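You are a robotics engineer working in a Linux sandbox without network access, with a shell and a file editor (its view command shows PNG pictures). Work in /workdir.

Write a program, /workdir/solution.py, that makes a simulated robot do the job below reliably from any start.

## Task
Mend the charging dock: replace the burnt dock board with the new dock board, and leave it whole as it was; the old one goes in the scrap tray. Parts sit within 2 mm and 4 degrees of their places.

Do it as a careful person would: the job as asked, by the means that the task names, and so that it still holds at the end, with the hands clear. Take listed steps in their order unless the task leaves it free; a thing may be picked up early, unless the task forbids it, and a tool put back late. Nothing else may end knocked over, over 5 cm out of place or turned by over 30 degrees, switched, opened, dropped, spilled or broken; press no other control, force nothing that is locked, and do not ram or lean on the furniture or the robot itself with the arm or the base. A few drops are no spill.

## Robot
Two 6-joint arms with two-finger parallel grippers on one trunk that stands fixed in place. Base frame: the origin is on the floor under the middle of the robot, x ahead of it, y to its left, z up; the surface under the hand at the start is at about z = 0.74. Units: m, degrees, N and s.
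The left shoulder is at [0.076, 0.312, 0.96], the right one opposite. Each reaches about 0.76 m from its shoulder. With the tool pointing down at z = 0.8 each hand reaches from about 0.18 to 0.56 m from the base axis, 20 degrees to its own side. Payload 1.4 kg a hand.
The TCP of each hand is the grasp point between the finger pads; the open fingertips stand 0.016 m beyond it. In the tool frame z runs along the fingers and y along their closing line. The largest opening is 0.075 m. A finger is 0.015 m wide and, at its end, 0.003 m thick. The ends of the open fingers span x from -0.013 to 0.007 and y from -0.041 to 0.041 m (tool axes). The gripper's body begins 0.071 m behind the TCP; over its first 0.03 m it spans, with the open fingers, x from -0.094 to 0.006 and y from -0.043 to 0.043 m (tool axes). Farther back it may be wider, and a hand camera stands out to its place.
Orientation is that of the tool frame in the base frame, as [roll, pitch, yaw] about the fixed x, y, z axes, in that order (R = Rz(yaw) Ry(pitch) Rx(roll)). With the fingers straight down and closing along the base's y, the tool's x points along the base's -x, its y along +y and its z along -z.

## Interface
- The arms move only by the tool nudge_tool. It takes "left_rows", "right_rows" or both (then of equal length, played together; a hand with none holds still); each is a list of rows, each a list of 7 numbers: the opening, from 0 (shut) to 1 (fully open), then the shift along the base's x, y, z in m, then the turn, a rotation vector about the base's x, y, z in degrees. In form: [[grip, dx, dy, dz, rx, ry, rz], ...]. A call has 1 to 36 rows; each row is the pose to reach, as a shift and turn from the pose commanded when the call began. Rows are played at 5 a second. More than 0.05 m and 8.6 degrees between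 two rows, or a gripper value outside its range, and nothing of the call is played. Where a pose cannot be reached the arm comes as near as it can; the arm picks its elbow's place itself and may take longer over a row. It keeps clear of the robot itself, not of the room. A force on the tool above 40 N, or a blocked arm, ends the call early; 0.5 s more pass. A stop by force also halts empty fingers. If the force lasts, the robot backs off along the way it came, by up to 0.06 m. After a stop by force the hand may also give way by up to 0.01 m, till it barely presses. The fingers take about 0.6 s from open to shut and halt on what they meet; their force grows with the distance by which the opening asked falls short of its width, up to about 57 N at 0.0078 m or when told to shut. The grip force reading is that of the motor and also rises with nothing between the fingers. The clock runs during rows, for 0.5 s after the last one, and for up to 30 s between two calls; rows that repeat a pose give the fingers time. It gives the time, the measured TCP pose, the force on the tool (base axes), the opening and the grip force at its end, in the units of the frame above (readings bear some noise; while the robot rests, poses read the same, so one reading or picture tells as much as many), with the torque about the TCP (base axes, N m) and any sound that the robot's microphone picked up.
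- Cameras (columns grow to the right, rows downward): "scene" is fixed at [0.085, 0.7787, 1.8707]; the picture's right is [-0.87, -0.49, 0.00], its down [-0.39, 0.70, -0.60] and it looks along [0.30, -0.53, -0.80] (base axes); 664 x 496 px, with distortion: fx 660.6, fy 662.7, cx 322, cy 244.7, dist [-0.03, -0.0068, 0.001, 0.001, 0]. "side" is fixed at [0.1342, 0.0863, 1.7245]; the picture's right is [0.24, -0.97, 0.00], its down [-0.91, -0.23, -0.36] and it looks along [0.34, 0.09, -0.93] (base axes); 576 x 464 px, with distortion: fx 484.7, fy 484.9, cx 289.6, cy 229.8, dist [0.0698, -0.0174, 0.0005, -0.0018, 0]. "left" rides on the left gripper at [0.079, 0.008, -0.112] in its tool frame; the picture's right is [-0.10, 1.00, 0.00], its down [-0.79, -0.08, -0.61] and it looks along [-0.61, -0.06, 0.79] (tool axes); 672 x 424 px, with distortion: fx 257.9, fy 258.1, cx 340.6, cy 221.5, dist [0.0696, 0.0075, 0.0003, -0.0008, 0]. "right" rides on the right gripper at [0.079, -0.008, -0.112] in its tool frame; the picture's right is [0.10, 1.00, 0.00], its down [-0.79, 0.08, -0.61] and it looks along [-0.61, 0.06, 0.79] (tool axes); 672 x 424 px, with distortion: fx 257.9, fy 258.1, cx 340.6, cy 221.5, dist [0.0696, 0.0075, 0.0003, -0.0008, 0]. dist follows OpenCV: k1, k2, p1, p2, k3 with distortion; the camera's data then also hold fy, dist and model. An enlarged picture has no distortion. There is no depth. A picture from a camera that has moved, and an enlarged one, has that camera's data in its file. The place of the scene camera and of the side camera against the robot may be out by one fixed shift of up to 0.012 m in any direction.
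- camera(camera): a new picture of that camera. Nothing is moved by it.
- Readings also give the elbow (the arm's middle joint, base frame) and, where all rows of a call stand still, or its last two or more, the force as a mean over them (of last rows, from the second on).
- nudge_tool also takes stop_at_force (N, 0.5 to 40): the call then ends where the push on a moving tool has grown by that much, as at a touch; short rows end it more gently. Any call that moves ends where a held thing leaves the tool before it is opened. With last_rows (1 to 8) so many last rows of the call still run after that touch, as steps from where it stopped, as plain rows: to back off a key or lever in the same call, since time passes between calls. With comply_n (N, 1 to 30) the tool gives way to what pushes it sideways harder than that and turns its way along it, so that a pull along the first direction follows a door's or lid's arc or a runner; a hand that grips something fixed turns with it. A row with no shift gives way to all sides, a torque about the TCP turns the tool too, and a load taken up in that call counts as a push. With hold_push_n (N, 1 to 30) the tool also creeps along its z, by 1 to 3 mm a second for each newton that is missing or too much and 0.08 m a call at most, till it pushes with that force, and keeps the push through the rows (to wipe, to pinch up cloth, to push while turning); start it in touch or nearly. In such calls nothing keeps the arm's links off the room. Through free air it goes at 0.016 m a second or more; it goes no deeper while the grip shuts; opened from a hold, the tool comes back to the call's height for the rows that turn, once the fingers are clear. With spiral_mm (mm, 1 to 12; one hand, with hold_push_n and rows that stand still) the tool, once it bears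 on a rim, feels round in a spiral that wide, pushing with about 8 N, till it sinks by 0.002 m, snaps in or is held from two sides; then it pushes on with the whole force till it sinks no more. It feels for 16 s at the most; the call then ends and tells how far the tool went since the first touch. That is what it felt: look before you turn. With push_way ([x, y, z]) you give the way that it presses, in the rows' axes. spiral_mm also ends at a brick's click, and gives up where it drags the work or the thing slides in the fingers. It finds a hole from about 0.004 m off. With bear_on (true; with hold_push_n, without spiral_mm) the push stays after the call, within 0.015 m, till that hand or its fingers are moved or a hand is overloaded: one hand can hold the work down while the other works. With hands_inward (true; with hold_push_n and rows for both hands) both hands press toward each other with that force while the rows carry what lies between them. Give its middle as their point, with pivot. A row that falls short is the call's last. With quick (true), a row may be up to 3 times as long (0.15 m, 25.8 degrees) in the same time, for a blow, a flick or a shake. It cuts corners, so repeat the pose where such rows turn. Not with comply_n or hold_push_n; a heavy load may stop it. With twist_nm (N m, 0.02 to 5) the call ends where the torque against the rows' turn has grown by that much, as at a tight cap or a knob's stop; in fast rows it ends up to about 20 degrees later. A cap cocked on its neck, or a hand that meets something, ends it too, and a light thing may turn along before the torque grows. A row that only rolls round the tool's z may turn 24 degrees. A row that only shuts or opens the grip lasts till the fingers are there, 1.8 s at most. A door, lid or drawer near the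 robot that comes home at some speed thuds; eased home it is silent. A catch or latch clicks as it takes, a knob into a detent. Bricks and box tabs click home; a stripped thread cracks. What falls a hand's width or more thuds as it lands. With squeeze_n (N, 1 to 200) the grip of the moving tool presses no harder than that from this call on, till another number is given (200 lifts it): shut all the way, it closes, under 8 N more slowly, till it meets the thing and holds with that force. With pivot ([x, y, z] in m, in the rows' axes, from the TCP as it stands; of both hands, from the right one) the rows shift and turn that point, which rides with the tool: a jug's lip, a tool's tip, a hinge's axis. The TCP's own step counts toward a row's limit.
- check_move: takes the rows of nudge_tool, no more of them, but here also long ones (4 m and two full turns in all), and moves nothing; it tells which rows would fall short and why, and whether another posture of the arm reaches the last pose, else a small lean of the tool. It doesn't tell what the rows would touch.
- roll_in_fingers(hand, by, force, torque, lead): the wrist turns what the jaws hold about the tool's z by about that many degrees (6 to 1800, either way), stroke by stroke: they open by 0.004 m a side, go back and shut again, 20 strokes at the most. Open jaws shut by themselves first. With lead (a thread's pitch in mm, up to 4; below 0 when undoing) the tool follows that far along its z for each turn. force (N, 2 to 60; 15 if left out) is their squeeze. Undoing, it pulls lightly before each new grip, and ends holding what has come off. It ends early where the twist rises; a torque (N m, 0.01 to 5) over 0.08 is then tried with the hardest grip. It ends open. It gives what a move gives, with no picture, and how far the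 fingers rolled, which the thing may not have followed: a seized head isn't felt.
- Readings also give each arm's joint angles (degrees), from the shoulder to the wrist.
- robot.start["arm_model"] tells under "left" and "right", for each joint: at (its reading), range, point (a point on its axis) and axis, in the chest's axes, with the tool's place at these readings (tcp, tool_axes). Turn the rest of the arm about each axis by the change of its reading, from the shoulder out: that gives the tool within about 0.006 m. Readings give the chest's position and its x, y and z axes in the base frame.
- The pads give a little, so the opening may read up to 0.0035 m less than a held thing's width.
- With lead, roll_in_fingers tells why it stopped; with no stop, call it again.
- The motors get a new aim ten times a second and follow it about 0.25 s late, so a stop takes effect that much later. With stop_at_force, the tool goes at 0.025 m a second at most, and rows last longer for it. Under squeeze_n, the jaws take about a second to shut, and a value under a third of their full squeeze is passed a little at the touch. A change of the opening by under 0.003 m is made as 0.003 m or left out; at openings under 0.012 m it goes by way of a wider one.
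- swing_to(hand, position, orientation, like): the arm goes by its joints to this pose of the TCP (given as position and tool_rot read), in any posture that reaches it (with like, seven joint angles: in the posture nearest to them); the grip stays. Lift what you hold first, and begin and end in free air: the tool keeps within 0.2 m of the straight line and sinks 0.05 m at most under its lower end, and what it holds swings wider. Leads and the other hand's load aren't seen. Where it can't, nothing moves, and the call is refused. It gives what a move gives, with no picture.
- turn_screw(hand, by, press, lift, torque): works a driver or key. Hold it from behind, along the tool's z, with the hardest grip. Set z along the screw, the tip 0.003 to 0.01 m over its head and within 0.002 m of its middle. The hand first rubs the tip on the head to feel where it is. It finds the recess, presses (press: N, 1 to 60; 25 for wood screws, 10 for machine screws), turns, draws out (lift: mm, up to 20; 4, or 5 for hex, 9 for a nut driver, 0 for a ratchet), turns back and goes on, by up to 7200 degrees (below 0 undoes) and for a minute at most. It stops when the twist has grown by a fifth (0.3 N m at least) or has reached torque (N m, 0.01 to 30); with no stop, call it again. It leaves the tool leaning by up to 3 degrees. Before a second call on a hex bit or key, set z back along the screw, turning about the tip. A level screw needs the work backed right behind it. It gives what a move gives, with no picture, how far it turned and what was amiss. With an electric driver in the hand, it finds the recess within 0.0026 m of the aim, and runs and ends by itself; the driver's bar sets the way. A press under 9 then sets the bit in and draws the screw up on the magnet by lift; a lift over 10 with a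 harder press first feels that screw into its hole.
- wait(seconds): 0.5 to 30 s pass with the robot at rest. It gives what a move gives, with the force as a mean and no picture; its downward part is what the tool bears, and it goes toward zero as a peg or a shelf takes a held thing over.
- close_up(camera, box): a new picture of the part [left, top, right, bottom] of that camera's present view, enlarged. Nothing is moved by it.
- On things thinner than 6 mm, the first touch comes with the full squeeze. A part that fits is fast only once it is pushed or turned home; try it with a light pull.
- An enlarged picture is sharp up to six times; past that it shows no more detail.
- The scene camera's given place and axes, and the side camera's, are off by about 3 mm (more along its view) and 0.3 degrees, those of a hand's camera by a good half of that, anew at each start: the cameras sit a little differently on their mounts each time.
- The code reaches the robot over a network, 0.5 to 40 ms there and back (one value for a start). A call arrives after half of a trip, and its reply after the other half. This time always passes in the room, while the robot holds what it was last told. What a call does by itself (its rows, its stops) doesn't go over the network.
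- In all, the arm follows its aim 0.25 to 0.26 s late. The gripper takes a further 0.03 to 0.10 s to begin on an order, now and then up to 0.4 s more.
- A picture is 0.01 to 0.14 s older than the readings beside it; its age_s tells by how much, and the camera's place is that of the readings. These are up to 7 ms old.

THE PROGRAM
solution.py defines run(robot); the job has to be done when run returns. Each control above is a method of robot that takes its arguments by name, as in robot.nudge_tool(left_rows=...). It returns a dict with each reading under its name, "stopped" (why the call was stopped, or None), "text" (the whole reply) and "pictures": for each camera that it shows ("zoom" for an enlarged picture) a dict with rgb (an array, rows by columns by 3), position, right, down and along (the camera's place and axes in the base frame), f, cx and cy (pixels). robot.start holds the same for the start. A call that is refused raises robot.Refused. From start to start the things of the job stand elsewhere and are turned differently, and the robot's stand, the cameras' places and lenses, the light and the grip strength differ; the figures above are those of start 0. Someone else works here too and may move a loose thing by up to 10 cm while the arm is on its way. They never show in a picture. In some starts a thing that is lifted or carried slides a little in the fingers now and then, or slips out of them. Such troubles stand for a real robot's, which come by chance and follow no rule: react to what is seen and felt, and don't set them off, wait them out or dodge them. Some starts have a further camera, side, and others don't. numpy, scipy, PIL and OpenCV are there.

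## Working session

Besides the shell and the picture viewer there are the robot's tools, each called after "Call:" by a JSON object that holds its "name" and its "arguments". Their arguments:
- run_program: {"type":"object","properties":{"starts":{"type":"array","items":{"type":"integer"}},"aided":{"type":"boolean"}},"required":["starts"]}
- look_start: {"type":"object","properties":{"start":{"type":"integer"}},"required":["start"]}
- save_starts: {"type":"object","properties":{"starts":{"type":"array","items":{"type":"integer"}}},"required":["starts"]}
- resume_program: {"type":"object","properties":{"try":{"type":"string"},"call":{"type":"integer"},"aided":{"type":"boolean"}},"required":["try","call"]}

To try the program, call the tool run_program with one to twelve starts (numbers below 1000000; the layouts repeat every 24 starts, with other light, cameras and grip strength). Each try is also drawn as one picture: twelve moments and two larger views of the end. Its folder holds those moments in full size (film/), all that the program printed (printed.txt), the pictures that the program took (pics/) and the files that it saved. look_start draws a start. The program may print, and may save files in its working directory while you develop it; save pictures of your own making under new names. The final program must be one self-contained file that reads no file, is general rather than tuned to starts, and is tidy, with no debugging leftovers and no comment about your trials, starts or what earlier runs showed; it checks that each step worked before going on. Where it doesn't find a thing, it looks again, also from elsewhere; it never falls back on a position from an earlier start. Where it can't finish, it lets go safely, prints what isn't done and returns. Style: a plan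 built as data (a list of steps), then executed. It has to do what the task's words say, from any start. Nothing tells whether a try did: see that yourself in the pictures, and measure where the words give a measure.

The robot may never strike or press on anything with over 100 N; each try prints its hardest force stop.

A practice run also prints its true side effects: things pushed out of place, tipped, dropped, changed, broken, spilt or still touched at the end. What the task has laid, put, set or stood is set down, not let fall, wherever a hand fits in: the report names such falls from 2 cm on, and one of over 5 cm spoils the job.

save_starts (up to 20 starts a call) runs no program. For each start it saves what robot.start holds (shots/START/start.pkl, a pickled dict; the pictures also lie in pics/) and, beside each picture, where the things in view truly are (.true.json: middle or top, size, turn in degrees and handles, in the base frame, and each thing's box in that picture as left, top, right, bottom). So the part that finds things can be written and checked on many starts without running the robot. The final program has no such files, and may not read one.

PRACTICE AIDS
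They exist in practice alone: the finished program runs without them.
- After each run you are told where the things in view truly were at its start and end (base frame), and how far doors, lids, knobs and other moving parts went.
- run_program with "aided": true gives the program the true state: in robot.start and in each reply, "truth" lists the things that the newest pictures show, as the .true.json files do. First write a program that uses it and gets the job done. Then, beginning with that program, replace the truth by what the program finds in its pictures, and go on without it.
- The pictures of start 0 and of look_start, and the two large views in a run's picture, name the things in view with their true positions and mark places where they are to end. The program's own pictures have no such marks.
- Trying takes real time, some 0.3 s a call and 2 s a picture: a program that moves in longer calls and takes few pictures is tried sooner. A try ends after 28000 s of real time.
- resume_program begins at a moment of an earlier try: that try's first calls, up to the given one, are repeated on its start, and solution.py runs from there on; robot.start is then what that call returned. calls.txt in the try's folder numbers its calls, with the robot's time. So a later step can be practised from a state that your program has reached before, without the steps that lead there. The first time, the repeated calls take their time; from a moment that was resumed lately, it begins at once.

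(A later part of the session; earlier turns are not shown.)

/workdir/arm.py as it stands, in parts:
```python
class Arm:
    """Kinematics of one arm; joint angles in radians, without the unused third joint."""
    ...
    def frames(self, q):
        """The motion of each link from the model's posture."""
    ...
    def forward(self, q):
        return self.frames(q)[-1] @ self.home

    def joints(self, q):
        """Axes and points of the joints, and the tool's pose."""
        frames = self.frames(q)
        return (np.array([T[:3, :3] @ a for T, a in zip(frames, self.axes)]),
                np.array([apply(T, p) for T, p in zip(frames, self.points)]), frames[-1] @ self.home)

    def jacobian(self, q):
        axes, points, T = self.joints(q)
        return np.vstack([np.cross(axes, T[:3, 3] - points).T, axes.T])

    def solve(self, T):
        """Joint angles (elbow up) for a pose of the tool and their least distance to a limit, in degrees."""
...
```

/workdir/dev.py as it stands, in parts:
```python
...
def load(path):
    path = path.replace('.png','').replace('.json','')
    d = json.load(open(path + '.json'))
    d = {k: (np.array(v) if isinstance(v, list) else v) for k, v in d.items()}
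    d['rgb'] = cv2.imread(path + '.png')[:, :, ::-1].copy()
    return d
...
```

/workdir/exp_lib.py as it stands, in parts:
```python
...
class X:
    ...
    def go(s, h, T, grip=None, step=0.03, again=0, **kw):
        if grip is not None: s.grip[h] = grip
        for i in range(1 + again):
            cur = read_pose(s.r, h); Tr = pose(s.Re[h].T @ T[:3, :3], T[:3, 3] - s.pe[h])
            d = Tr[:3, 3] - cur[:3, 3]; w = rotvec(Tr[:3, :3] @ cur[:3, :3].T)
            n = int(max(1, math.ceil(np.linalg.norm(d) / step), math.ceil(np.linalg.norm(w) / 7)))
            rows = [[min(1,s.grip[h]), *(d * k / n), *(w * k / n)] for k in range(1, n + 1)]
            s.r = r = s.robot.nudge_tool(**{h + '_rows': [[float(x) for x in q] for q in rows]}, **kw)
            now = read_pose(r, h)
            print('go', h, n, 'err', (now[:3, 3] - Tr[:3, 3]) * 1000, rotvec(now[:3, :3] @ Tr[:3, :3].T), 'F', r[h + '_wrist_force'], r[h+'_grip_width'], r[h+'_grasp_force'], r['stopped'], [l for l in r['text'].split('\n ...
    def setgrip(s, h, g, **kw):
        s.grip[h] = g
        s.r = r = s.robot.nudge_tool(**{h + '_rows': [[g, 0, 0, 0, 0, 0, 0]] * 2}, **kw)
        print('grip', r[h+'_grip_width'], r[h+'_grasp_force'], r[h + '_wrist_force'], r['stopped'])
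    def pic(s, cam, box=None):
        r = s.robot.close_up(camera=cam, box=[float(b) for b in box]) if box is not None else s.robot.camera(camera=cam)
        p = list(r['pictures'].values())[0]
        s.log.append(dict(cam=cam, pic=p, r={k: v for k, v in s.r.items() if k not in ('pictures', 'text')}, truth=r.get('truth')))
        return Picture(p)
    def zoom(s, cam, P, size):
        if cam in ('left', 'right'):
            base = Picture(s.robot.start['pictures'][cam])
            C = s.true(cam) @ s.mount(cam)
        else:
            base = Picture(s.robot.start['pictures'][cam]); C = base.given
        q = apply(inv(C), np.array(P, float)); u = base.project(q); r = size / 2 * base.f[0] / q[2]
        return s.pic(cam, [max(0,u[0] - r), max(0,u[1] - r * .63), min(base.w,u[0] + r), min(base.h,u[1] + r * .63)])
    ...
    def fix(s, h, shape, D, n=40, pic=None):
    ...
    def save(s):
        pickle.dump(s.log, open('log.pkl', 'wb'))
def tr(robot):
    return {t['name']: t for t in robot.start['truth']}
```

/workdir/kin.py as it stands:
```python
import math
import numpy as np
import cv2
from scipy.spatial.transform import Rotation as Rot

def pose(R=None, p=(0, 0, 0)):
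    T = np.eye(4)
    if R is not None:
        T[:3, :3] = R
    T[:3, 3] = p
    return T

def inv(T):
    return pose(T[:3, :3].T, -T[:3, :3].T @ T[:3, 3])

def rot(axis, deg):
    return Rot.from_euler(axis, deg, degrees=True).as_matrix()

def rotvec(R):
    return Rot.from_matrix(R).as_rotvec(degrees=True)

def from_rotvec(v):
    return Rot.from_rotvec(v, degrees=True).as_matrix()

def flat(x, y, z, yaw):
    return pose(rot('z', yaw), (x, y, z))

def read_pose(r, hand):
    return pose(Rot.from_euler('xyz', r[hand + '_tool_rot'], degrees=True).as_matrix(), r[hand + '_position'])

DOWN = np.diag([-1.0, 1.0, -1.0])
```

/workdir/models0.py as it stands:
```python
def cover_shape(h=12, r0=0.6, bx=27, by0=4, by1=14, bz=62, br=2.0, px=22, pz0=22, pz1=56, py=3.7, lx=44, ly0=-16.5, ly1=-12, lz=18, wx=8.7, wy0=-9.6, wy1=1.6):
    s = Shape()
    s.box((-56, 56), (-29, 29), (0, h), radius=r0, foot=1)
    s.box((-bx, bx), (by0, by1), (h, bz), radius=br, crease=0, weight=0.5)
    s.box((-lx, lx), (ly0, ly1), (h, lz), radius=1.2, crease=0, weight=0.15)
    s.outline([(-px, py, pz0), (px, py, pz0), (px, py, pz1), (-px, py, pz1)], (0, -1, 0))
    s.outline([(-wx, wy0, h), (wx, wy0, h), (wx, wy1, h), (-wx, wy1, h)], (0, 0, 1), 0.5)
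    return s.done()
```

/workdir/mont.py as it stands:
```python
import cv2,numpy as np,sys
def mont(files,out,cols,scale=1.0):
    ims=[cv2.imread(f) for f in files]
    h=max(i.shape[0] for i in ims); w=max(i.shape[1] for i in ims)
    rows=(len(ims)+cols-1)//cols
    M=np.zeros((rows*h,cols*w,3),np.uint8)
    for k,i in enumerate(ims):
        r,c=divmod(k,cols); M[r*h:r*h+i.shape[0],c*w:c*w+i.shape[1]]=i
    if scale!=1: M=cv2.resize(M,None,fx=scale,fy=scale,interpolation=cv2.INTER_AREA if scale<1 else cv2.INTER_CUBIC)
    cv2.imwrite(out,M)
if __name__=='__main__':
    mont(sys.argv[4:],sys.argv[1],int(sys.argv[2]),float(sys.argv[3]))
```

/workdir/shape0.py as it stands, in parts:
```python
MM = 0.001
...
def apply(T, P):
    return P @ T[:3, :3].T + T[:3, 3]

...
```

View /workdir/v/m.png

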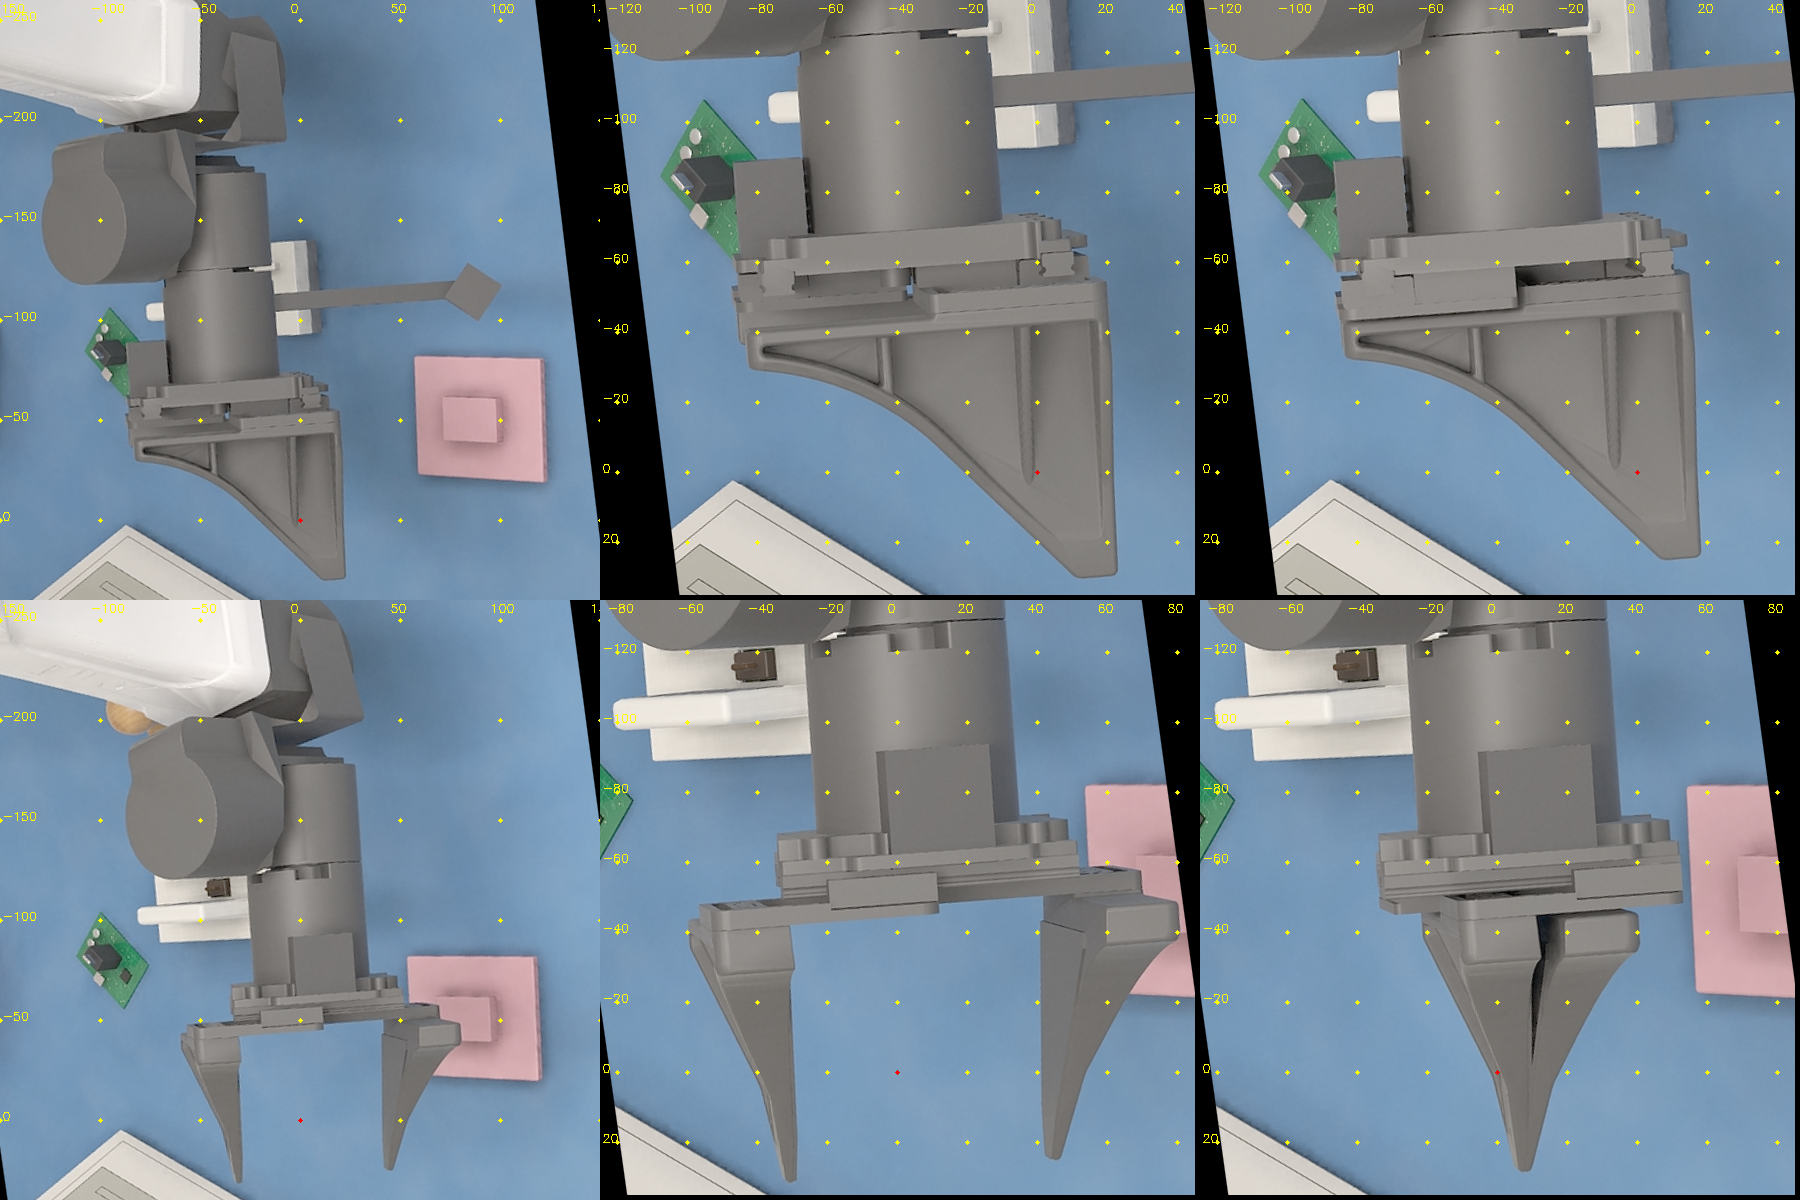

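```bash
cd /workdir; cat > hand0.py <<'E'
from scipy.spatial import ConvexHull, cKDTree
def hand_pieces(opening, hand):
    """Corner points of the convex pieces of a gripper, in the tool frame."""
    profiles = [[(7, 16, 3), (-4, 16, 3), (-26, -7, 7), (7, -7, 7)],
                [(7, -7, 7), (-26, -7, 7), (-52, -29, 15), (-52, -62, 24), (7, -62, 27), (7, -50, 27)],
                [(-52, -29, 15), (-92, -44, 22), (-92, -62, 22), (-52, -62, 24)]]
    pieces = [[(x, s * (opening / MM / 2 + y), z) for x, z, thick in profile for y in (0, thick)]
              for profile in profiles for s in (-1, 1)]
    side = 8 if hand == 'left' else -8
    for x, y, z in (((-94, 8), (-43, 43), (-80, -62)), ((-94, -73), (-15, 15), (-102, -80)),
                    ((-15, 75), (side - 5, side + 5), (-122, -112)), ((72, 99), (side - 11, side + 11), (-133, -105))):
        pieces.append([(a, b, c) for a in x for b in y for c in z])
    pieces.append([(-44 + 30 * math.cos(a), 30 * math.sin(a), z) for a in np.arange(10) * math.pi / 5 for z in (-190, -80)])
    return [np.array(p, float) * MM for p in pieces]

def surface(corners, spacing):
    out = []
    for tri in corners[ConvexHull(corners).simplices]:
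        n = int(max(np.linalg.norm(tri - np.roll(tri, 1, 0), axis=1)) / spacing) + 1
        out += [(i * tri[0] + j * tri[1] + (n - i - j) * tri[2]) / n for i in range(n + 1) for j in range(n + 1 - i)]
    out = np.array(out)
    return out[np.unique(np.round(out / spacing * 1.5), axis=0, return_index=True)[1]]
E
cat > t3.py <<'E'
from dev import *
for f in ('shape0.py','arm.py','hand0.py'): exec(open(f).read())
np.set_printoptions(precision=1,suppress=True,linewidth=200)
st=pickle.load(open('shots/13/start.pkl','rb')); A={h:Arm(st,h) for h in ('left','right')}
a=A['left']
# stiffness
import re
L=open('runs/006_start13/printed.txt').read().split('\n')
def parse(l):
    g=[np.array([float(x) for x in re.split('[ ,]+',s.strip())]) for s in re.findall(r'\[([^\]]*)\]',l)]
    return int(l.split()[0]),g[2],g[3],np.radians(np.delete(g[4],2))
for rows in ([l for l in L[5:19] if l[0].isdigit()],[l for l in L[-19:] if l and l[0].isdigit()]):
    rows=[parse(l) for l in rows]; T0=a.forward(rows[1][3])
    for d,F,M,q in rows[-3::2]:
        qc=a.solve(pose(None,(0,0,-(d-8)/1000))@T0)[0]; tau=-a.jacobian(q).T@np.r_[F,M]
        print(d,np.degrees(qc-q),tau,tau/(qc-q))
# two-hand search
def cloud(o,h): return np.vstack([surface(p,.005) for p in hand_pieces(o,h)])
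def boxpts(x,y,z): return surface(np.array([(a,b,c) for a in x for b in y for c in z])*MM,.003)
rest=cKDTree(np.vstack([boxpts((-28,28),(4,14),(22,72)),boxpts((-44,44),(-16.5,-12),(22,28))]))
tips=np.array([(x,y,16) for x in (-3,6) for y in (-2.5,2.5)])*MM
res={}
for ph,hh in (('left','right'),('right','left')):
  H=cloud(0,hh)[::2]; far=H[:,2]<0
  for name,G,o in [('W%d'%t,pose(rot('x',t)@rot('z',90)@DOWN,(0,.011,.062)),.056) for t in (-10,0,10)]+[('T%d'%t,pose(rot('y',-t*s)@rot('z',90-90*s)@DOWN,(-.005*s,.009,.062)),.01) for t in (0,30) for s in ([1] if ph=='left' else [-1])]:
    tree=cKDTree(apply(G,cloud(o,ph))); out=[]
    for az in range(-180,1,15):
      for th in (25,30,35,40,45,50,55):
        for ro in range(-135,136,15):
            R=rot('z',az+180)@rot('y',-th)@rot('z',ro)@DOWN
            c=tips@R.T; c=c[c[:,2]<c[:,2].min()+.0015].mean(0)
            T=pose(R,np.array([0,-.004,.033])-c); P=apply(T,H)
            d=min(tree.query(P,distance_upper_bound=.03)[0].min(),rest.query(P[far],distance_upper_bound=.03)[0].min()+.006,P[:,2].min()-.005)
            if d>.010: out.append((az,th,ro,d,T))
    res[ph,name]=(G,out); 
    best={}
    for az,th,ro,d,T in out:
        if (az,ro) not in best: best[az,ro]=th
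    print(ph,name,len(out))
    if ph=='left' and name in('W0','T30'):
        for az in range(-180,1,15): print('%5d'%az,' '.join('%2s'%best.get((az,ro),'.') for ro in range(-135,136,15)))
pickle.dump(res,open('twohand.pkl','wb'))
E
time python3 t3.py
```

```text
48 [ 0.   4.7  1.5 -6.9 -0.1  0. ] [-0.1  6.5  2.4 -1.4  0.  -0. ] [-1472.9    78.4    88.9    11.7   -16.1  -574.9]
56 [ 0.   5.5  2.  -8.5 -0.1  0.1] [ 0.   8.   3.1 -1.5  0.  -0. ] [183.6  82.5  91.8  10.3  -9.   -4.2]
64 [ 1.5  5.   2.1 -9.9  3.3 -0.1] [ 2.1  6.2  1.9 -1.7  0.7 -0.2] [ 80.8  72.1  52.8  10.1  11.8 136.7]
72 [  1.8   5.8   2.1 -11.1   3.8  -0.5] [ 3.3  7.6  2.6 -1.9  0.6 -0.2] [105.1  75.   72.8   9.8   8.5  23. ]
left W-10 305
left W0 181
 -180  .  .  .  .  .  .  .  .  .  .  .  .  .  .  .  .  .  .  .
 -165  .  .  .  .  .  .  .  .  .  .  .  .  .  .  .  .  .  .  .
 -150  .  . 35 40 50  .  .  .  .  .  .  .  .  .  .  .  .  .  .
 -135 35 40 40 45 50 55  .  .  .  .  .  .  .  .  .  .  .  .  .
 -120 40 40 45 50 50  .  .  .  .  .  .  .  .  .  .  . 55 55  .
 -105 40 40 40 45 50 55  .  .  .  .  .  .  .  .  . 45 40 45  .
  -90 35 35 35 35 40 50  .  .  .  .  .  .  . 55 50 45 40 40 40
  -75  . 40 35 45  .  .  .  .  .  .  .  .  .  . 50 50 45 40 40
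  -60  . 50 55  .  .  .  .  .  .  .  .  .  . 55 50 45 45 40 35
  -45  .  .  .  .  .  .  .  .  .  .  .  .  .  . 50 45 35 35 35
  -30  .  .  .  .  .  .  .  .  .  .  .  .  .  . 50 40 30  .  .
  -15  .  .  .  .  .  .  .  .  .  .  .  .  .  .  .  .  .  .  .
    0  .  .  .  .  .  .  .  .  .  .  .  .  .  .  .  .  .  .  .
left W10 83
left T0 0
left T30 0
 -180  .  .  .  .  .  .  .  .  .  .  .  .  .  .  .  .  .  .  .
 -165  .  .  .  .  .  .  .  .  .  .  .  .  .  .  .  .  .  .  .
 -150  .  .  .  .  .  .  .  .  .  .  .  .  .  .  .  .  .  .  .
 -135  .  .  .  .  .  .  .  .  .  .  .  .  .  .  .  .  .  .  .
 -120  .  .  .  .  .  .  .  .  .  .  .  .  .  .  .  .  .  .  .
 -105  .  .  .  .  .  .  .  .  .  .  .  .  .  .  .  .  .  .  .
  -90  .  .  .  .  .  .  .  .  .  .  .  .  .  .  .  .  .  .  .
  -75  .  .  .  .  .  .  .  .  .  .  .  .  .  .  .  .  .  .  .
  -60  .  .  .  .  .  .  .  .  .  .  .  .  .  .  .  .  .  .  .
  -45  .  .  .  .  .  .  .  .  .  .  .  .  .  .  .  .  .  .  .
  -30  .  .  .  .  .  .  .  .  .  .  .  .  .  .  .  .  .  .  .
  -15  .  .  .  .  .  .  .  .  .  .  .  .  .  .  .  .  .  .  .
    0  .  .  .  .  .  .  .  .  .  .  .  .  .  .  .  .  .  .  .
right W-10 304
right W0 180
right W10 85
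right T0 0
right T30 0
real	1m38.555s
user	1m35.045s
sys	0m0.167s
```

```bash
cd /workdir; cat > t4.py <<'E'
from dev import *
for f in ('shape0.py','arm.py','hand0.py'): exec(open(f).read())
np.set_printoptions(precision=1,suppress=True,linewidth=200)
st=pickle.load(open('shots/13/start.pkl','rb')); A={h:Arm(st,h) for h in ('left','right')}
res=pickle.load(open('twohand.pkl','rb')); Kq=np.array([80,80,80,10,10,10.])
def links(a,q):
    ax,pt,T=a.joints(q); W=apply(T,a.wrist_in_tool); fr=a.frames(q)
    side=ax[1]; inpl=lambda p:p-side*((p-a.shoulder)@side)
    e,j5=inpl(pt[2]),inpl(pt[3]); out=ax[4]*np.sign((pt[4]-W)@ax[4])
    P=[np.linspace(inpl(pt[1]),e,6),np.linspace(e,j5,8),np.linspace(j5,W,3),np.linspace(W,W+.07*out,3),apply(T,np.linspace((-.044,0,-.19),(-.044,0,-.09),4))]
    return np.vstack(P+[apply(T,np.array([[.085,0,-.119]]))]),np.r_[[.04]*6,[.038]*8,[.04]*3,[.036]*3,[.03]*4,.018]
def loaded(a,q,f):
    J=a.jacobian(q)[:3]; dq=J.T@np.array([0,0,f])/Kq; qc=q+dq
    return np.degrees(np.minimum(qc-a.limits[:,0],a.limits[:,1]-qc)).min(),abs((J@dq)[2]/f*1000)
def best(D):
    b=None
    for (ph,name),(G,out) in res.items():
        if name not in('W0','W-10','W10'): continue
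        hh='right' if ph=='left' else 'left'
        qp,room=A[ph].solve(D@G)
        if room<8: continue
        r2,cp=loaded(A[ph],qp,25)
        if r2<3: continue
        Pp,Rp=links(A[ph],qp); seen=set()
        for az,th,ro,d,T in out:
            if (az,ro) in seen or th>45: continue
            seen.add((az,ro))
            qh,room=A[hh].solve(D@T)
            if room<8: continue
            r2,ch=loaded(A[hh],qh,-25)
            if r2<3: continue
            Ph,Rh=links(A[hh],qh); M=np.linalg.norm(Pp[:,None]-Ph,axis=2)-Rp[:,None]-Rh; M[20:,20:]=1
            if M.min()<.015: continue
            c=cp+ch
            if b is None or c<b[0]: b=(c,ph[0],name,az,th,ro,cp,ch,M.min())
    return b
for yaw in (-120,-90,-60):
    print('yaw',yaw)
    for x in (.40,.44,.48,.52):
        row=[]
        for y in (0,.05,.1,.15,.2,-.05):
            b=best(flat(x,y,.74,yaw)); row.append('%28s'%('-' if b is None else '%s%s a%d t%d r%d %.1f/%.1f'%b[1:8]))
        print(x,''.join(row))
E
time python3 t4.py
```

```text
yaw -120
0.4    lW0 a-75 t40 r135 3.2/4.4    lW0 a-90 t45 r90 2.8/4.7 lW-10 a-75 t35 r105 2.9/5.0   lW0 a-60 t45 r105 2.3/6.1                           -  rW0 a-75 t40 r-105 2.8/5.1
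0.44   rW0 a-75 t40 r-105 3.6/5.3   lW0 a-75 t40 r135 3.2/5.3   lW0 a-75 t40 r135 2.9/5.9   lW0 a-60 t45 r105 2.7/6.5                           -rW-10 a-75 t30 r-120 3.5/5.4
0.48                            -                           -                           -                           -                           -  rW0 a-75 t40 r-105 3.6/6.3
0.52                            -                           -                           -                           -                           -                           -
yaw -90
0.4   rW0 a-75 t40 r-105 3.2/4.2  lW0 a-105 t40 r105 2.8/4.6  lW0 a-105 t40 r105 2.5/5.2  lW-10 a-90 t40 r75 2.6/5.6  lW-10 a-75 t40 r90 2.5/6.7  rW0 a-75 t40 r-105 2.8/4.6
0.44                            -  lW0 a-105 t40 r105 3.2/5.1   lW0 a-105 t45 r90 2.9/5.6    lW0 a-90 t45 r90 2.7/6.4                           -  rW0 a-75 t40 r-105 3.2/5.1
0.48                            -                           -    lW0 a-90 t45 r90 3.3/6.4   lW0 a-90 t40 r135 3.1/7.3                           -                           -
0.52                            -                           -                           -                           -                           -                           -
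yaw -60
0.4  rW0 a-105 t40 r-135 3.2/4.4  lW0 a-105 t40 r105 2.8/5.1  lW0 a-105 t40 r105 2.5/5.6  lW0 a-105 t40 r105 2.2/6.2  lW0 a-105 t40 r105 2.1/6.9   rW0 a-90 t45 r-90 2.8/4.7
0.44   lW0 a-105 t40 r105 3.6/5.3lW-10 a-105 t30 r120 3.5/5.4lW-10 a-105 t30 r120 3.2/5.9  lW0 a-105 t40 r105 2.6/6.7   lW0 a-105 t45 r90 2.5/7.4 rW0 a-105 t40 r-135 3.2/5.3
0.48                            -  lW0 a-105 t40 r105 3.6/6.3  lW0 a-105 t40 r105 3.3/6.8  lW0 a-105 t40 r105 3.1/7.3  lW0 a-105 t45 r120 2.9/8.4                           -
0.52                            -                           - lW10 a-75 t45 r-105 3.8/8.8 lW10 a-75 t45 r-105 3.5/9.7  lW0 a-75 t45 r-90 3.4/10.2                           -
real	0m2.621s
user	0m2.204s
sys	0m0.148s
```

```bash
cd /workdir; cat > exp_lib2.py <<'E'
Kq=np.array([80,80,80,10,10,10.])
class Y(X):
    def __init__(s, robot):
        X.__init__(s, robot); s.arm={h:Arm(robot.start,h) for h in s.Re}; s.sync()
    def q(s,h): return s.arm[h].solve(read_pose(s.r,h))[0]
    def est(s,h):
        q=s.q(h); return q-s.arm[h].jacobian(q).T@np.r_[s.r[h+'_wrist_force'],s.r[h+'_ft_torque']]/Kq
    def sync(s):
        s.qc={h:s.est(h) for h in s.Re}
    def push(s, want, n=3, hold=2, **kw):
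        rows={}
        for h,(R,p,f) in want.items():
            a=s.arm[h]; cur=read_pose(s.r,h); q=a.solve(pose(R,cur[:3,3] if p is None else p))[0]
            new=q+a.jacobian(q)[:3].T@np.array(f,float)/Kq; T0=a.forward(s.qc[h]); out=[]
            for k in list(range(1,n+1))+[n]*hold:
                T=a.forward(s.qc[h]+(new-s.qc[h])*k/n)
                out.append([float(v) for v in (s.grip[h],*(T[:3,3]-T0[:3,3]),*rotvec(T[:3,:3]@T0[:3,:3].T))])
            rows[h+'_rows']=out; s.qc[h]=new
        s.r=r=s.robot.nudge_tool(**rows,**kw)
        print('push',r['stopped'],[l for l in r['text'].split('\n') if not l.startswith(('left', 'right', 'chest', 'clock')) or 'short' in l])
        for h,(R,p,f) in want.items():
            c=read_pose(r,h); print('   ',h,f,'F',r[h+'_wrist_force'],'p',c[:3,3]*1000,'rot',rotvec(c[:3,:3]@R.T),'w',r[h+'_grip_width'],'dq',np.degrees(s.est(h)-s.qc[h]))
E
cat > exp5.py <<'E'
def run(robot):
    x = Y(robot); d = tr(robot)['dock cover']; h = 'left'; k='right'
    D = flat(*d['centre'][:2], 0.74, d['yaw']); C = D @ flat(0, 0, .010, 0)
    G = rot('z', 90) @ DOWN; sh = cover_shape(bx=28)
    R=rot('z',-105+180)@rot('y',-40)@rot('z',105)@DOWN
    tips=np.array([(a,b,16) for a in (-3,6) for b in (-2.5,2.5)])*MM
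    c=tips@R.T; c=c[c[:,2]<c[:,2].min()+.0015].mean(0); H=D@pose(R,np.array([0,-.004,.033])-c)
    x.go(k, pose(None,(0,0,.08))@H@pose(None,(0,0,-.05)), 0)
    x.go(k, H@pose(None,(0,0,-.05)), 0, again=1)
    x.fix(k, sh, C)
    x.go(k, H@pose(None,(0,0,-.05)), 0, again=1)
    x.fix(k, sh, C, 5, x.zoom(k, C[:3, 3] + (0, 0, .02), .17))
    x.go(k, H@pose(None,(0,0,-.10)), 0)
    x.go(h, D @ pose(G, (0, 0.01, 0.13)), 1, again=1)
    x.fix(h, sh, C)
    x.go(h, D @ pose(G, (0, 0.011, 0.095)), 1, again=1)
    x.fix(h, sh, C, 5, x.zoom(h, C[:3, 3] + (0, 0, .02), .17))
    x.go(h, D @ pose(G, (0, 0.011, 0.062)), 1, again=2, step=.01)
    x.setgrip(h, 0)
    x.go(k, H@pose(None,(0,0,-.02)), 0, step=.015, again=1)
    x.go(k, pose(None,(0,0,.005))@H, 0, step=.01, again=1)
    x.fix(k, sh, C, 5, x.zoom(k, C[:3, 3] + (0, 0, .02), .17))
    x.go(k, pose(None,(0,0,.003))@H, 0, step=.01, again=1)
    x.pic('scene'); x.pic('side')
    x.go(k, pose(None,(0,0,-.004))@H, 0, step=.003)
    x.zoom(k, C[:3, 3] + (0, 0, .02), .1)
    x.setgrip(k,0); x.sync()
    Rk,Rh=read_pose(x.r,k)[:3,:3],read_pose(x.r,h)[:3,:3]; z0=x.r['left_position'][2]
    for F in range(0,30,3):
        x.push({k:(Rk,None,(0,0,-F-3)),h:(Rh,None,(0,0,F))})
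        if F%6==0: x.zoom(k, C[:3, 3] + (0, 0, .02), .17)
        if x.r['left_position'][2]-z0>.005+F*.0003 or x.r['stopped']: break
    x.zoom(k, C[:3, 3] + (0, 0, .02), .17); x.zoom('scene', C[:3, 3] + (0, 0, .02), .2)
    x.save()
E
cat kin.py shape0.py arm.py models0.py exp_lib.py exp_lib2.py exp5.py > solution.py
```

```text
(no output)
```

Call:
{"name": "run_program", "arguments": {"starts": [11], "aided": true}}

```text
start 11: the program ran to its end; ended at 33 s after 35 calls; force stops 1, the hardest at 40 N; side effects: none; picture: runs/008_start11/film.png
truly, at the start (base frame, m): dock base middle [0.431, 0.141, 0.75], turned -69.0 degrees; new dock board middle [0.564, 0.145, 0.754], turned 123.0 degrees; dock cover middle [0.431, 0.141, 0.781], turned -69.0 degrees; burnt dock board middle [0.431, 0.141, 0.759], turned -69.0 degrees; dock scrap top [0.525, -0.22, 0.744], turned -93.0 degrees; rubber stamp middle [0.325, 0.05, 0.779], turned -86.0 degrees; board rest middle [0.505, 0.27, 0.747], turned -86.0 degrees; scrap tray middle [0.525, -0.22, 0.754], turned -93.0 degrees
truly, at the end (base frame, m): dock base middle [0.431, 0.141, 0.75], turned -69.0 degrees; new dock board middle [0.564, 0.145, 0.754], turned 123.0 degrees; steel weight middle [0.431, 0.141, 0.755], turned -69.0 degrees; dock cover middle [0.431, 0.141, 0.781], turned -69.0 degrees; burnt dock board middle [0.431, 0.141, 0.759], turned -69.0 degrees; dock scrap top [0.525, -0.22, 0.744], turned -93.0 degrees; board rest middle [0.505, 0.27, 0.747], turned -86.0 degrees; rubber stamp middle [0.325, 0.05, 0.779], turned -86.0 degrees; scrap tray middle [0.525, -0.22, 0.754], turned -93.0 degrees; leaflet middle [0.785, -0.076, 0.873], turned -89.0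 degrees
-15.2  10.3  74.4] [ 2.   0.1 -2.2] F [-3.7, 8.7, 4.0] 0.0751 0.2 None []
go left 8 err [-15.1  10.3  74.4] [ 2.   0.1 -2.2] F [-3.9, 8.2, 4.2] 0.0751 0.0 None []
go left 8 err [-15.1  10.3  74.3] [ 2.   0.1 -2.2] F [-3.1, 9.6, 4.9] 0.0751 0.0 None []
grip 0.0 40.7 [-3.3, 8.3, 4.1] None
go right 13 err [ -61.4 -123.2  115.2] [  9.    5.8 -48.2] F [1.3, -10.4, -3.7] 0.0 41.2 None []
go right 12 err [ -61.4 -123.2  115.3] [  9.    5.8 -48.2] F [1.9, -10.1, -4.2] 0.0 40.9 None []
go right 20 err [ 36.1 -33.9  80.6] [-1.8  1.2 -4. ] F [-4.3, -31.4, 18.3] 0.0 40.8 None []
go right 10 err [ 30.9 -38.6  78.9] [-4.7  1.4 -3.7] F [-0.6, 0.2, -0.1] 0.0 0.1 stopped in row 2 (right hand): the force on the tool passed its limit at 40 N (the readings are from after the stop) (hand on the other arm); the commanded pose is now the measured one ['stops so far: 1, the hardest at 40 N', 'stopped in row 2 (right hand): the force on the tool passed its limit at 40 N (the readings are from after the stop) (hand on the other arm); the commanded pose is now the measured one']
fix q 0.24 pe [-12.3  15.1   0.5] Re [ 2.6  1.2 -0.7]
go right 11 err [ 19.  -13.   38.2] [ 1.2  1.1 -2.8] F [-0.8, 0.3, 0.3] 0.0 0.1 None ['stops so far: 1, the hardest at 40 N']
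go right 5 err [ 17.4 -11.1  37.6] [ 1.2  1.4 -2.3] F [-0.9, 0.2, -1.0] 0.0 0.1 None ['stops so far: 1, the hardest at 40 N']
go right 17 err [ 17.3 -11.1  44.6] [ 1.2  1.4 -2.3] F [-0.3, -0.6, -0.3] 0.0 0.1 None ['stops so far: 1, the hardest at 40 N']
grip 0.0 0.1 [-0.4, -0.2, 0.4] None
push None ['right hand out of reach, approached as far as the arm can: row 1 (row 1: the arm would meet the other arm; short by 0.007 m and 1.0 degrees)', 'stops so far: 1, the hardest at 40 N']
    right (0, 0, -3) F [0.5, -0.9, 0.5] p [448.  114.5 826.6] rot [0. 0. 0.] w 0.0 dq [ 0.4 -1.  -0.6 -1.5  0.6 -0.3]
    left (0, 0, 0) F [0.0, 0.7, -0.4] p [485.9 231.5 826.8] rot [0. 0. 0.] w 0.0 dq [ 0.2 -0.1 -0.1 -0.2 -0.7  0.5]
push stopped in row 2 (left hand): the arm was blocked (arm near the other arm); the commanded pose is now the measured one ['stops so far: 2, the hardest at 40 N', 'stopped in row 2 (left hand): the arm was blocked (arm near the other arm); the commanded pose is now the measured one']
    right (0, 0, -6) F [0.5, 0.7, -1.9] p [448.5 114.  826. ] rot [-0.1 -0.  -0.1] w 0.0 dq [-0.1 -2.8 -1.7 -1.7  5.4 -1.2]
    left (0, 0, 3) F [-0.2, -1.2, -0.8] p [485.5 232.4 827. ] rot [0.1 0.1 0. ] w 0.0 dq [-0.5  0.6  0.4 -0.1  0.9 -0.2]
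```

```bash
cd /workdir; d=$(ls -d runs/* | tail -1); grep -v '^   \|^push' $d/printed.txt | cut -c1-260; grep '^   \|^push' $d/printed.txt | head -12;  python3 mont.py v/m.png 3 0.9 $(ls $d/pics/*.png | grep -v 000_ | tail -n +5 | tail -12)
```

```text
go right 17 err [ -31.1 -102.4   25.9] [ 13.8  12.7 -44. ] F [-0.9, -1.6, -0.8] 0.0 40.8 None []
go right 7 err [ -31.1 -102.3  105.9] [ 13.8  12.7 -44. ] F [-1.0, -1.5, 0.1] 0.0 40.4 None []
go right 7 err [ -31.1 -102.3  106. ] [ 13.8  12.7 -44. ] F [-1.0, -1.2, -0.6] 0.0 40.6 None []
fix q 0.6 pe [-14.7  15.7  -7.2] Re [ 4.7 -2.  -0.1]
go right 7 err [-45.8 -86.5  98.8] [ 17.5   9.  -44.7] F [0.1, -1.3, -0.3] 0.0 40.9 None []
go right 7 err [-45.8 -86.5  98.8] [ 17.5   9.  -44.7] F [-0.4, -0.2, 0.0] 0.0 41.5 None []
fix q 0.49 pe [-17.2  19.1 -11.6] Re [ 4.6 -3.2 -0.5]
go right 7 err [-16.3 -79.7  56.3] [ 16.9   8.  -45.2] F [-0.8, -0.9, 0.2] 0.0 41.0 None []
go left 7 err [-18.1  16.6   9.6] [ 0.9  4.3 -4.4] F [-4.3, 6.1, 3.6] 0.0751 0.2 None []
go left 1 err [-13.1  11.2   6.4] [ 0.9  2.9 -2.6] F [-1.9, 7.1, 5.8] 0.0751 0.1 None []
fix q 0.77 pe [-0.6  0.3  0.4] Re [ 0.9 -2.6  0.6]
go left 2 err [-14.8  10.9  41. ] [ 2.   0.3 -2.2] F [-2.5, 8.8, 3.9] 0.0751 0.1 None []
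go left 2 err [-14.7  10.9  41. ] [ 2.   0.3 -2.2] F [-3.4, 8.5, 4.4] 0.0751 0.1 None []
fix q 0.76 pe [-1.2 -0.3  0.9] Re [ 0.9 -2.8  0.6]
go left 8 err [-15.2  10.3  74.4] [ 2.   0.1 -2.2] F [-3.7, 8.7, 4.0] 0.0751 0.2 None []
go left 8 err [-15.1  10.3  74.4] [ 2.   0.1 -2.2] F [-3.9, 8.2, 4.2] 0.0751 0.0 None []
go left 8 err [-15.1  10.3  74.3] [ 2.   0.1 -2.2] F [-3.1, 9.6, 4.9] 0.0751 0.0 None []
grip 0.0 40.7 [-3.3, 8.3, 4.1] None
go right 13 err [ -61.4 -123.2  115.2] [  9.    5.8 -48.2] F [1.3, -10.4, -3.7] 0.0 41.2 None []
go right 12 err [ -61.4 -123.2  115.3] [  9.    5.8 -48.2] F [1.9, -10.1, -4.2] 0.0 40.9 None []
go right 20 err [ 36.1 -33.9  80.6] [-1.8  1.2 -4. ] F [-4.3, -31.4, 18.3] 0.0 40.8 None []
go right 10 err [ 30.9 -38.6  78.9] [-4.7  1.4 -3.7] F [-0.6, 0.2, -0.1] 0.0 0.1 stopped in row 2 (right hand): the force on the tool passed its limit at 40 N (the readings are from after the stop) (hand on the other arm); the commanded pose is now the measure
fix q 0.24 pe [-12.3  15.1   0.5] Re [ 2.6  1.2 -0.7]
go right 11 err [ 19.  -13.   38.2] [ 1.2  1.1 -2.8] F [-0.8, 0.3, 0.3] 0.0 0.1 None ['stops so far: 1, the hardest at 40 N']
go right 5 err [ 17.4 -11.1  37.6] [ 1.2  1.4 -2.3] F [-0.9, 0.2, -1.0] 0.0 0.1 None ['stops so far: 1, the hardest at 40 N']
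go right 17 err [ 17.3 -11.1  44.6] [ 1.2  1.4 -2.3] F [-0.3, -0.6, -0.3] 0.0 0.1 None ['stops so far: 1, the hardest at 40 N']
grip 0.0 0.1 [-0.4, -0.2, 0.4] None
push None ['right hand out of reach, approached as far as the arm can: row 1 (row 1: the arm would meet the other arm; short by 0.007 m and 1.0 degrees)', 'stops so far: 1, the hardest at 40 N']
    right (0, 0, -3) F [0.5, -0.9, 0.5] p [448.  114.5 826.6] rot [0. 0. 0.] w 0.0 dq [ 0.4 -1.  -0.6 -1.5  0.6 -0.3]
    left (0, 0, 0) F [0.0, 0.7, -0.4] p [485.9 231.5 826.8] rot [0. 0. 0.] w 0.0 dq [ 0.2 -0.1 -0.1 -0.2 -0.7  0.5]
push stopped in row 2 (left hand): the arm was blocked (arm near the other arm); the commanded pose is now the measured one ['stops so far: 2, the hardest at 40 N', 'stopped in row 2 (left hand): the arm was blocked (arm near the other arm); the commanded pose is now the measured one']
    right (0, 0, -6) F [0.5, 0.7, -1.9] p [448.5 114.  826. ] rot [-0.1 -0.  -0.1] w 0.0 dq [-0.1 -2.8 -1.7 -1.7  5.4 -1.2]
    left (0, 0, 3) F [-0.2, -1.2, -0.8] p [485.5 232.4 827. ] rot [0.1 0.1 0. ] w 0.0 dq [-0.5  0.6  0.4 -0.1  0.9 -0.2]
```

View /workdir/v/m.png

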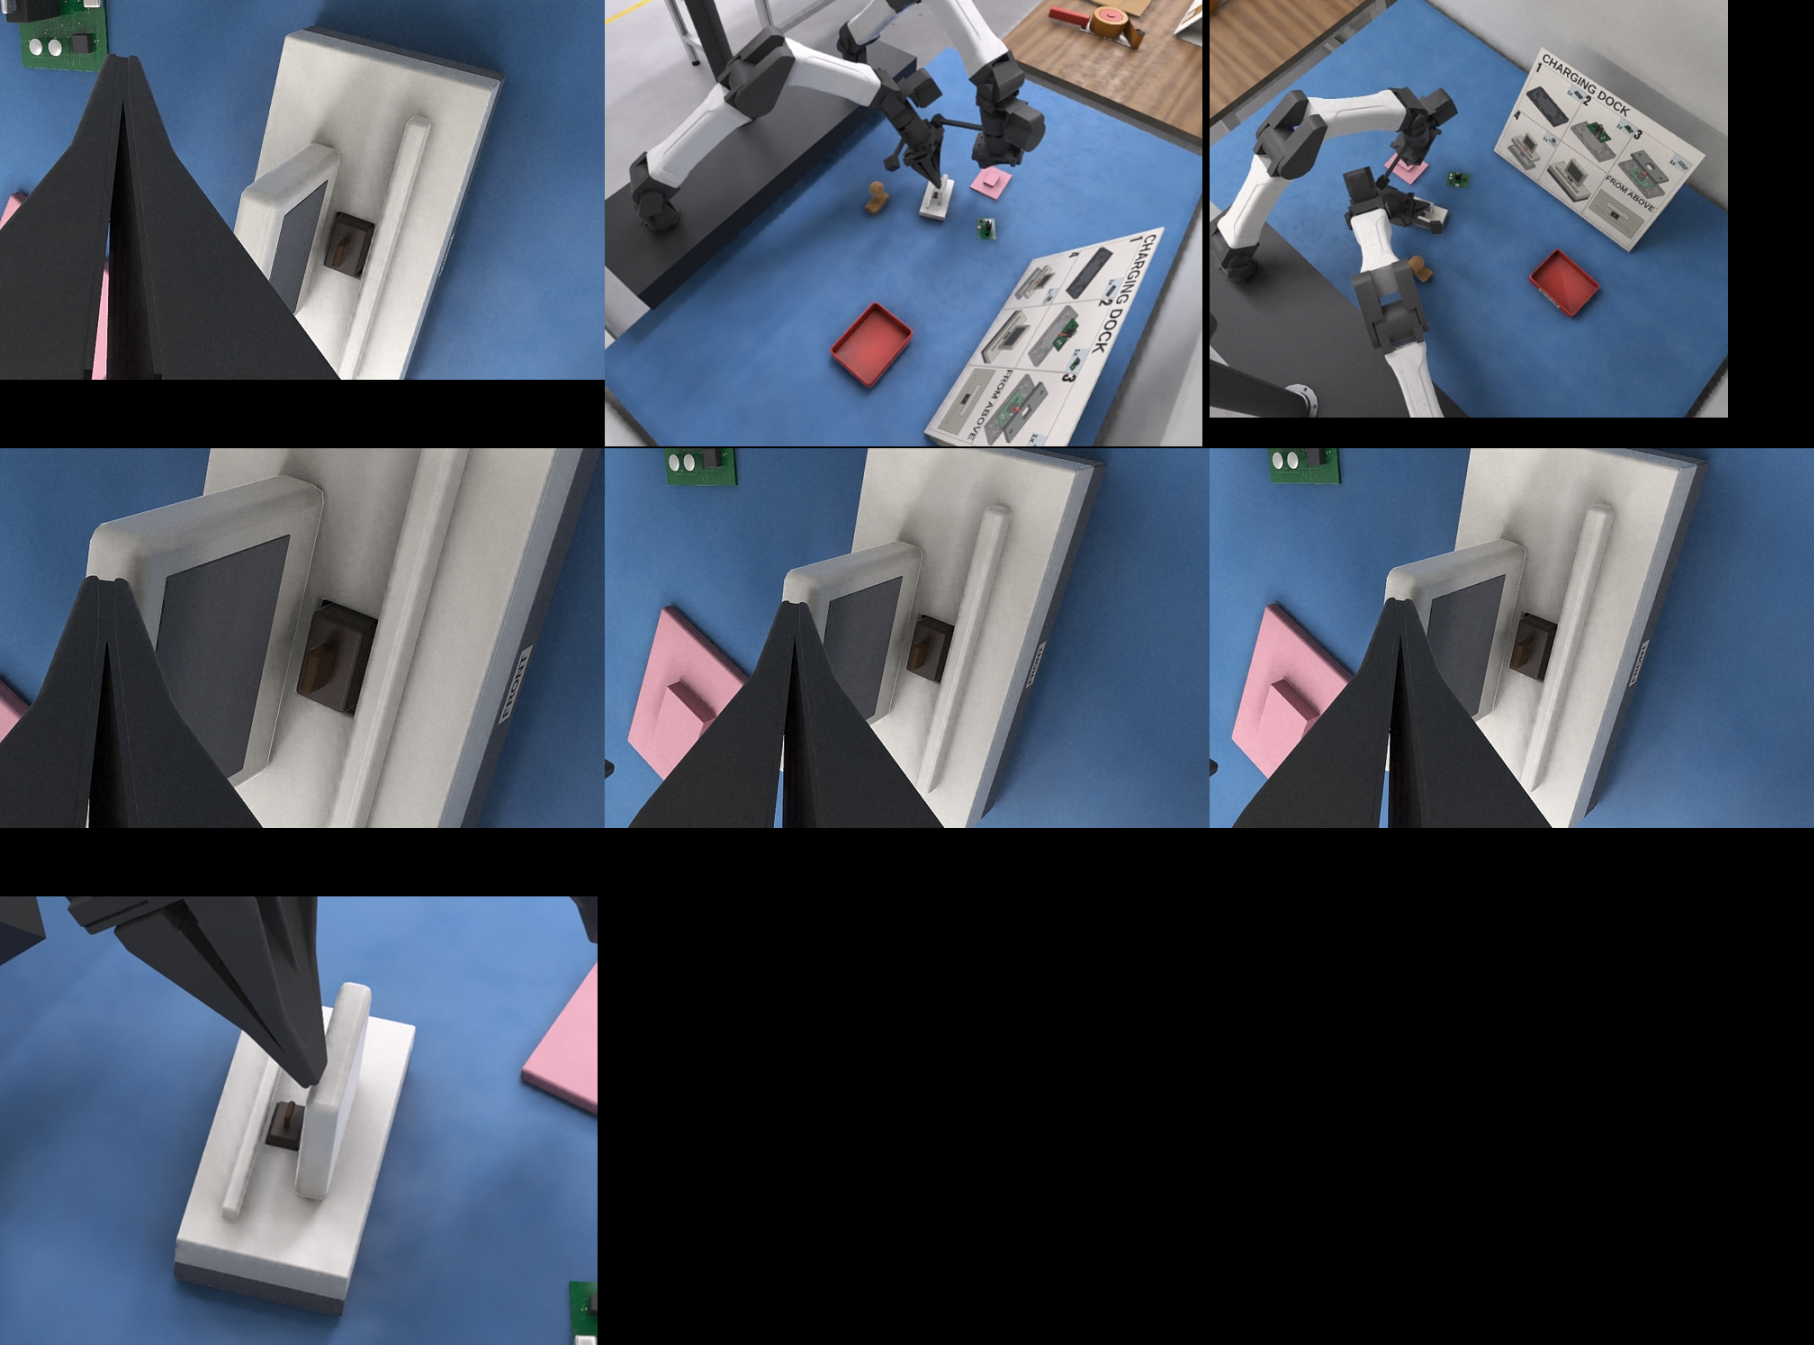

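```bash
cd /workdir; sed -i "s/if not l.startswith(('left', 'right', 'chest', 'clock'))\])/if not l.startswith(('left_', 'right_', 'chest', 'clock','left joints','right joints'))])/" exp_lib.py
cat > exp5.py <<'E'
def run(robot):
    x = Y(robot); d = tr(robot)['dock cover']; h = 'left'; k='right'
    D = flat(*d['centre'][:2], 0.74, d['yaw']); C = D @ flat(0, 0, .010, 0)
    G = rot('z', 90) @ DOWN; sh = cover_shape(bx=28)
    R=rot('z',-105+180)@rot('y',-40)@rot('z',105)@DOWN
    tips=np.array([(a,b,16) for a in (-3,6) for b in (-2.5,2.5)])*MM
    c=tips@R.T; c=c[c[:,2]<c[:,2].min()+.0015].mean(0); H=lambda *o: D@pose(R,np.array([0,-.004,.033])-c+o)
    x.go(k, pose(DOWN,(.25,-.3,1.0)), 0)
    x.go(h, D @ pose(G, (0, 0.01, 0.13)), 1, again=1)
    x.fix(h, sh, C)
    x.go(h, D @ pose(G, (0, 0.011, 0.095)), 1, again=1)
    x.fix(h, sh, C, 5, x.zoom(h, C[:3, 3] + (0, 0, .02), .17))
    x.go(h, D @ pose(G, (0, 0.011, 0.062)), 1, again=2, step=.01)
    x.go(h, D @ pose(G, (0, 0.08, 0.19)), 1)
    x.go(k, H(.05,-.05,.10), 0)
    x.go(k, H(0,-.03,.04), 0, again=1)
    x.fix(k, sh, C)
    x.go(k, H(0,-.015,.02), 0, again=1)
    x.fix(k, sh, C, 5, x.zoom(k, C[:3, 3] + (0, 0, .02), .17))
    x.go(k, H(0,-.003,.004), 0, again=1,step=.01)
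    x.go(h, D @ pose(G, (0, 0.011, 0.12)), 1)
    x.go(h, D @ pose(G, (0, 0.011, 0.062)), 1, again=2, step=.01)
    x.setgrip(h, 0)
    x.fix(k, sh, C, 5, x.zoom(k, C[:3, 3] + (0, 0, .02), .17))
    x.go(k, H(0,0,.003), 0, step=.01, again=1)
    x.pic('scene'); x.pic('side'); x.pic(h)
    x.go(k, H(0,0,-.004), 0, step=.003)
    x.zoom(k, C[:3, 3] + (0, 0, .02), .1)
    x.setgrip(k,0); x.sync()
    Rk,Rh=read_pose(x.r,k)[:3,:3],read_pose(x.r,h)[:3,:3]; z0=x.r['left_position'][2]
    for F in range(0,30,3):
        x.push({k:(Rk,None,(0,0,-F-3)),h:(Rh,None,(0,0,F))})
        if F%6==0: x.zoom(k, C[:3, 3] + (0, 0, .02), .17)
        if x.r['left_position'][2]-z0>.005+F*.0003 or x.r['stopped']: break
    x.zoom(k, C[:3, 3] + (0, 0, .02), .17); x.zoom('scene', C[:3, 3] + (0, 0, .02), .2)
    x.save()
E
cat kin.py shape0.py arm.py models0.py exp_lib.py exp_lib2.py exp5.py > solution.py
```

```text
(no output)
```

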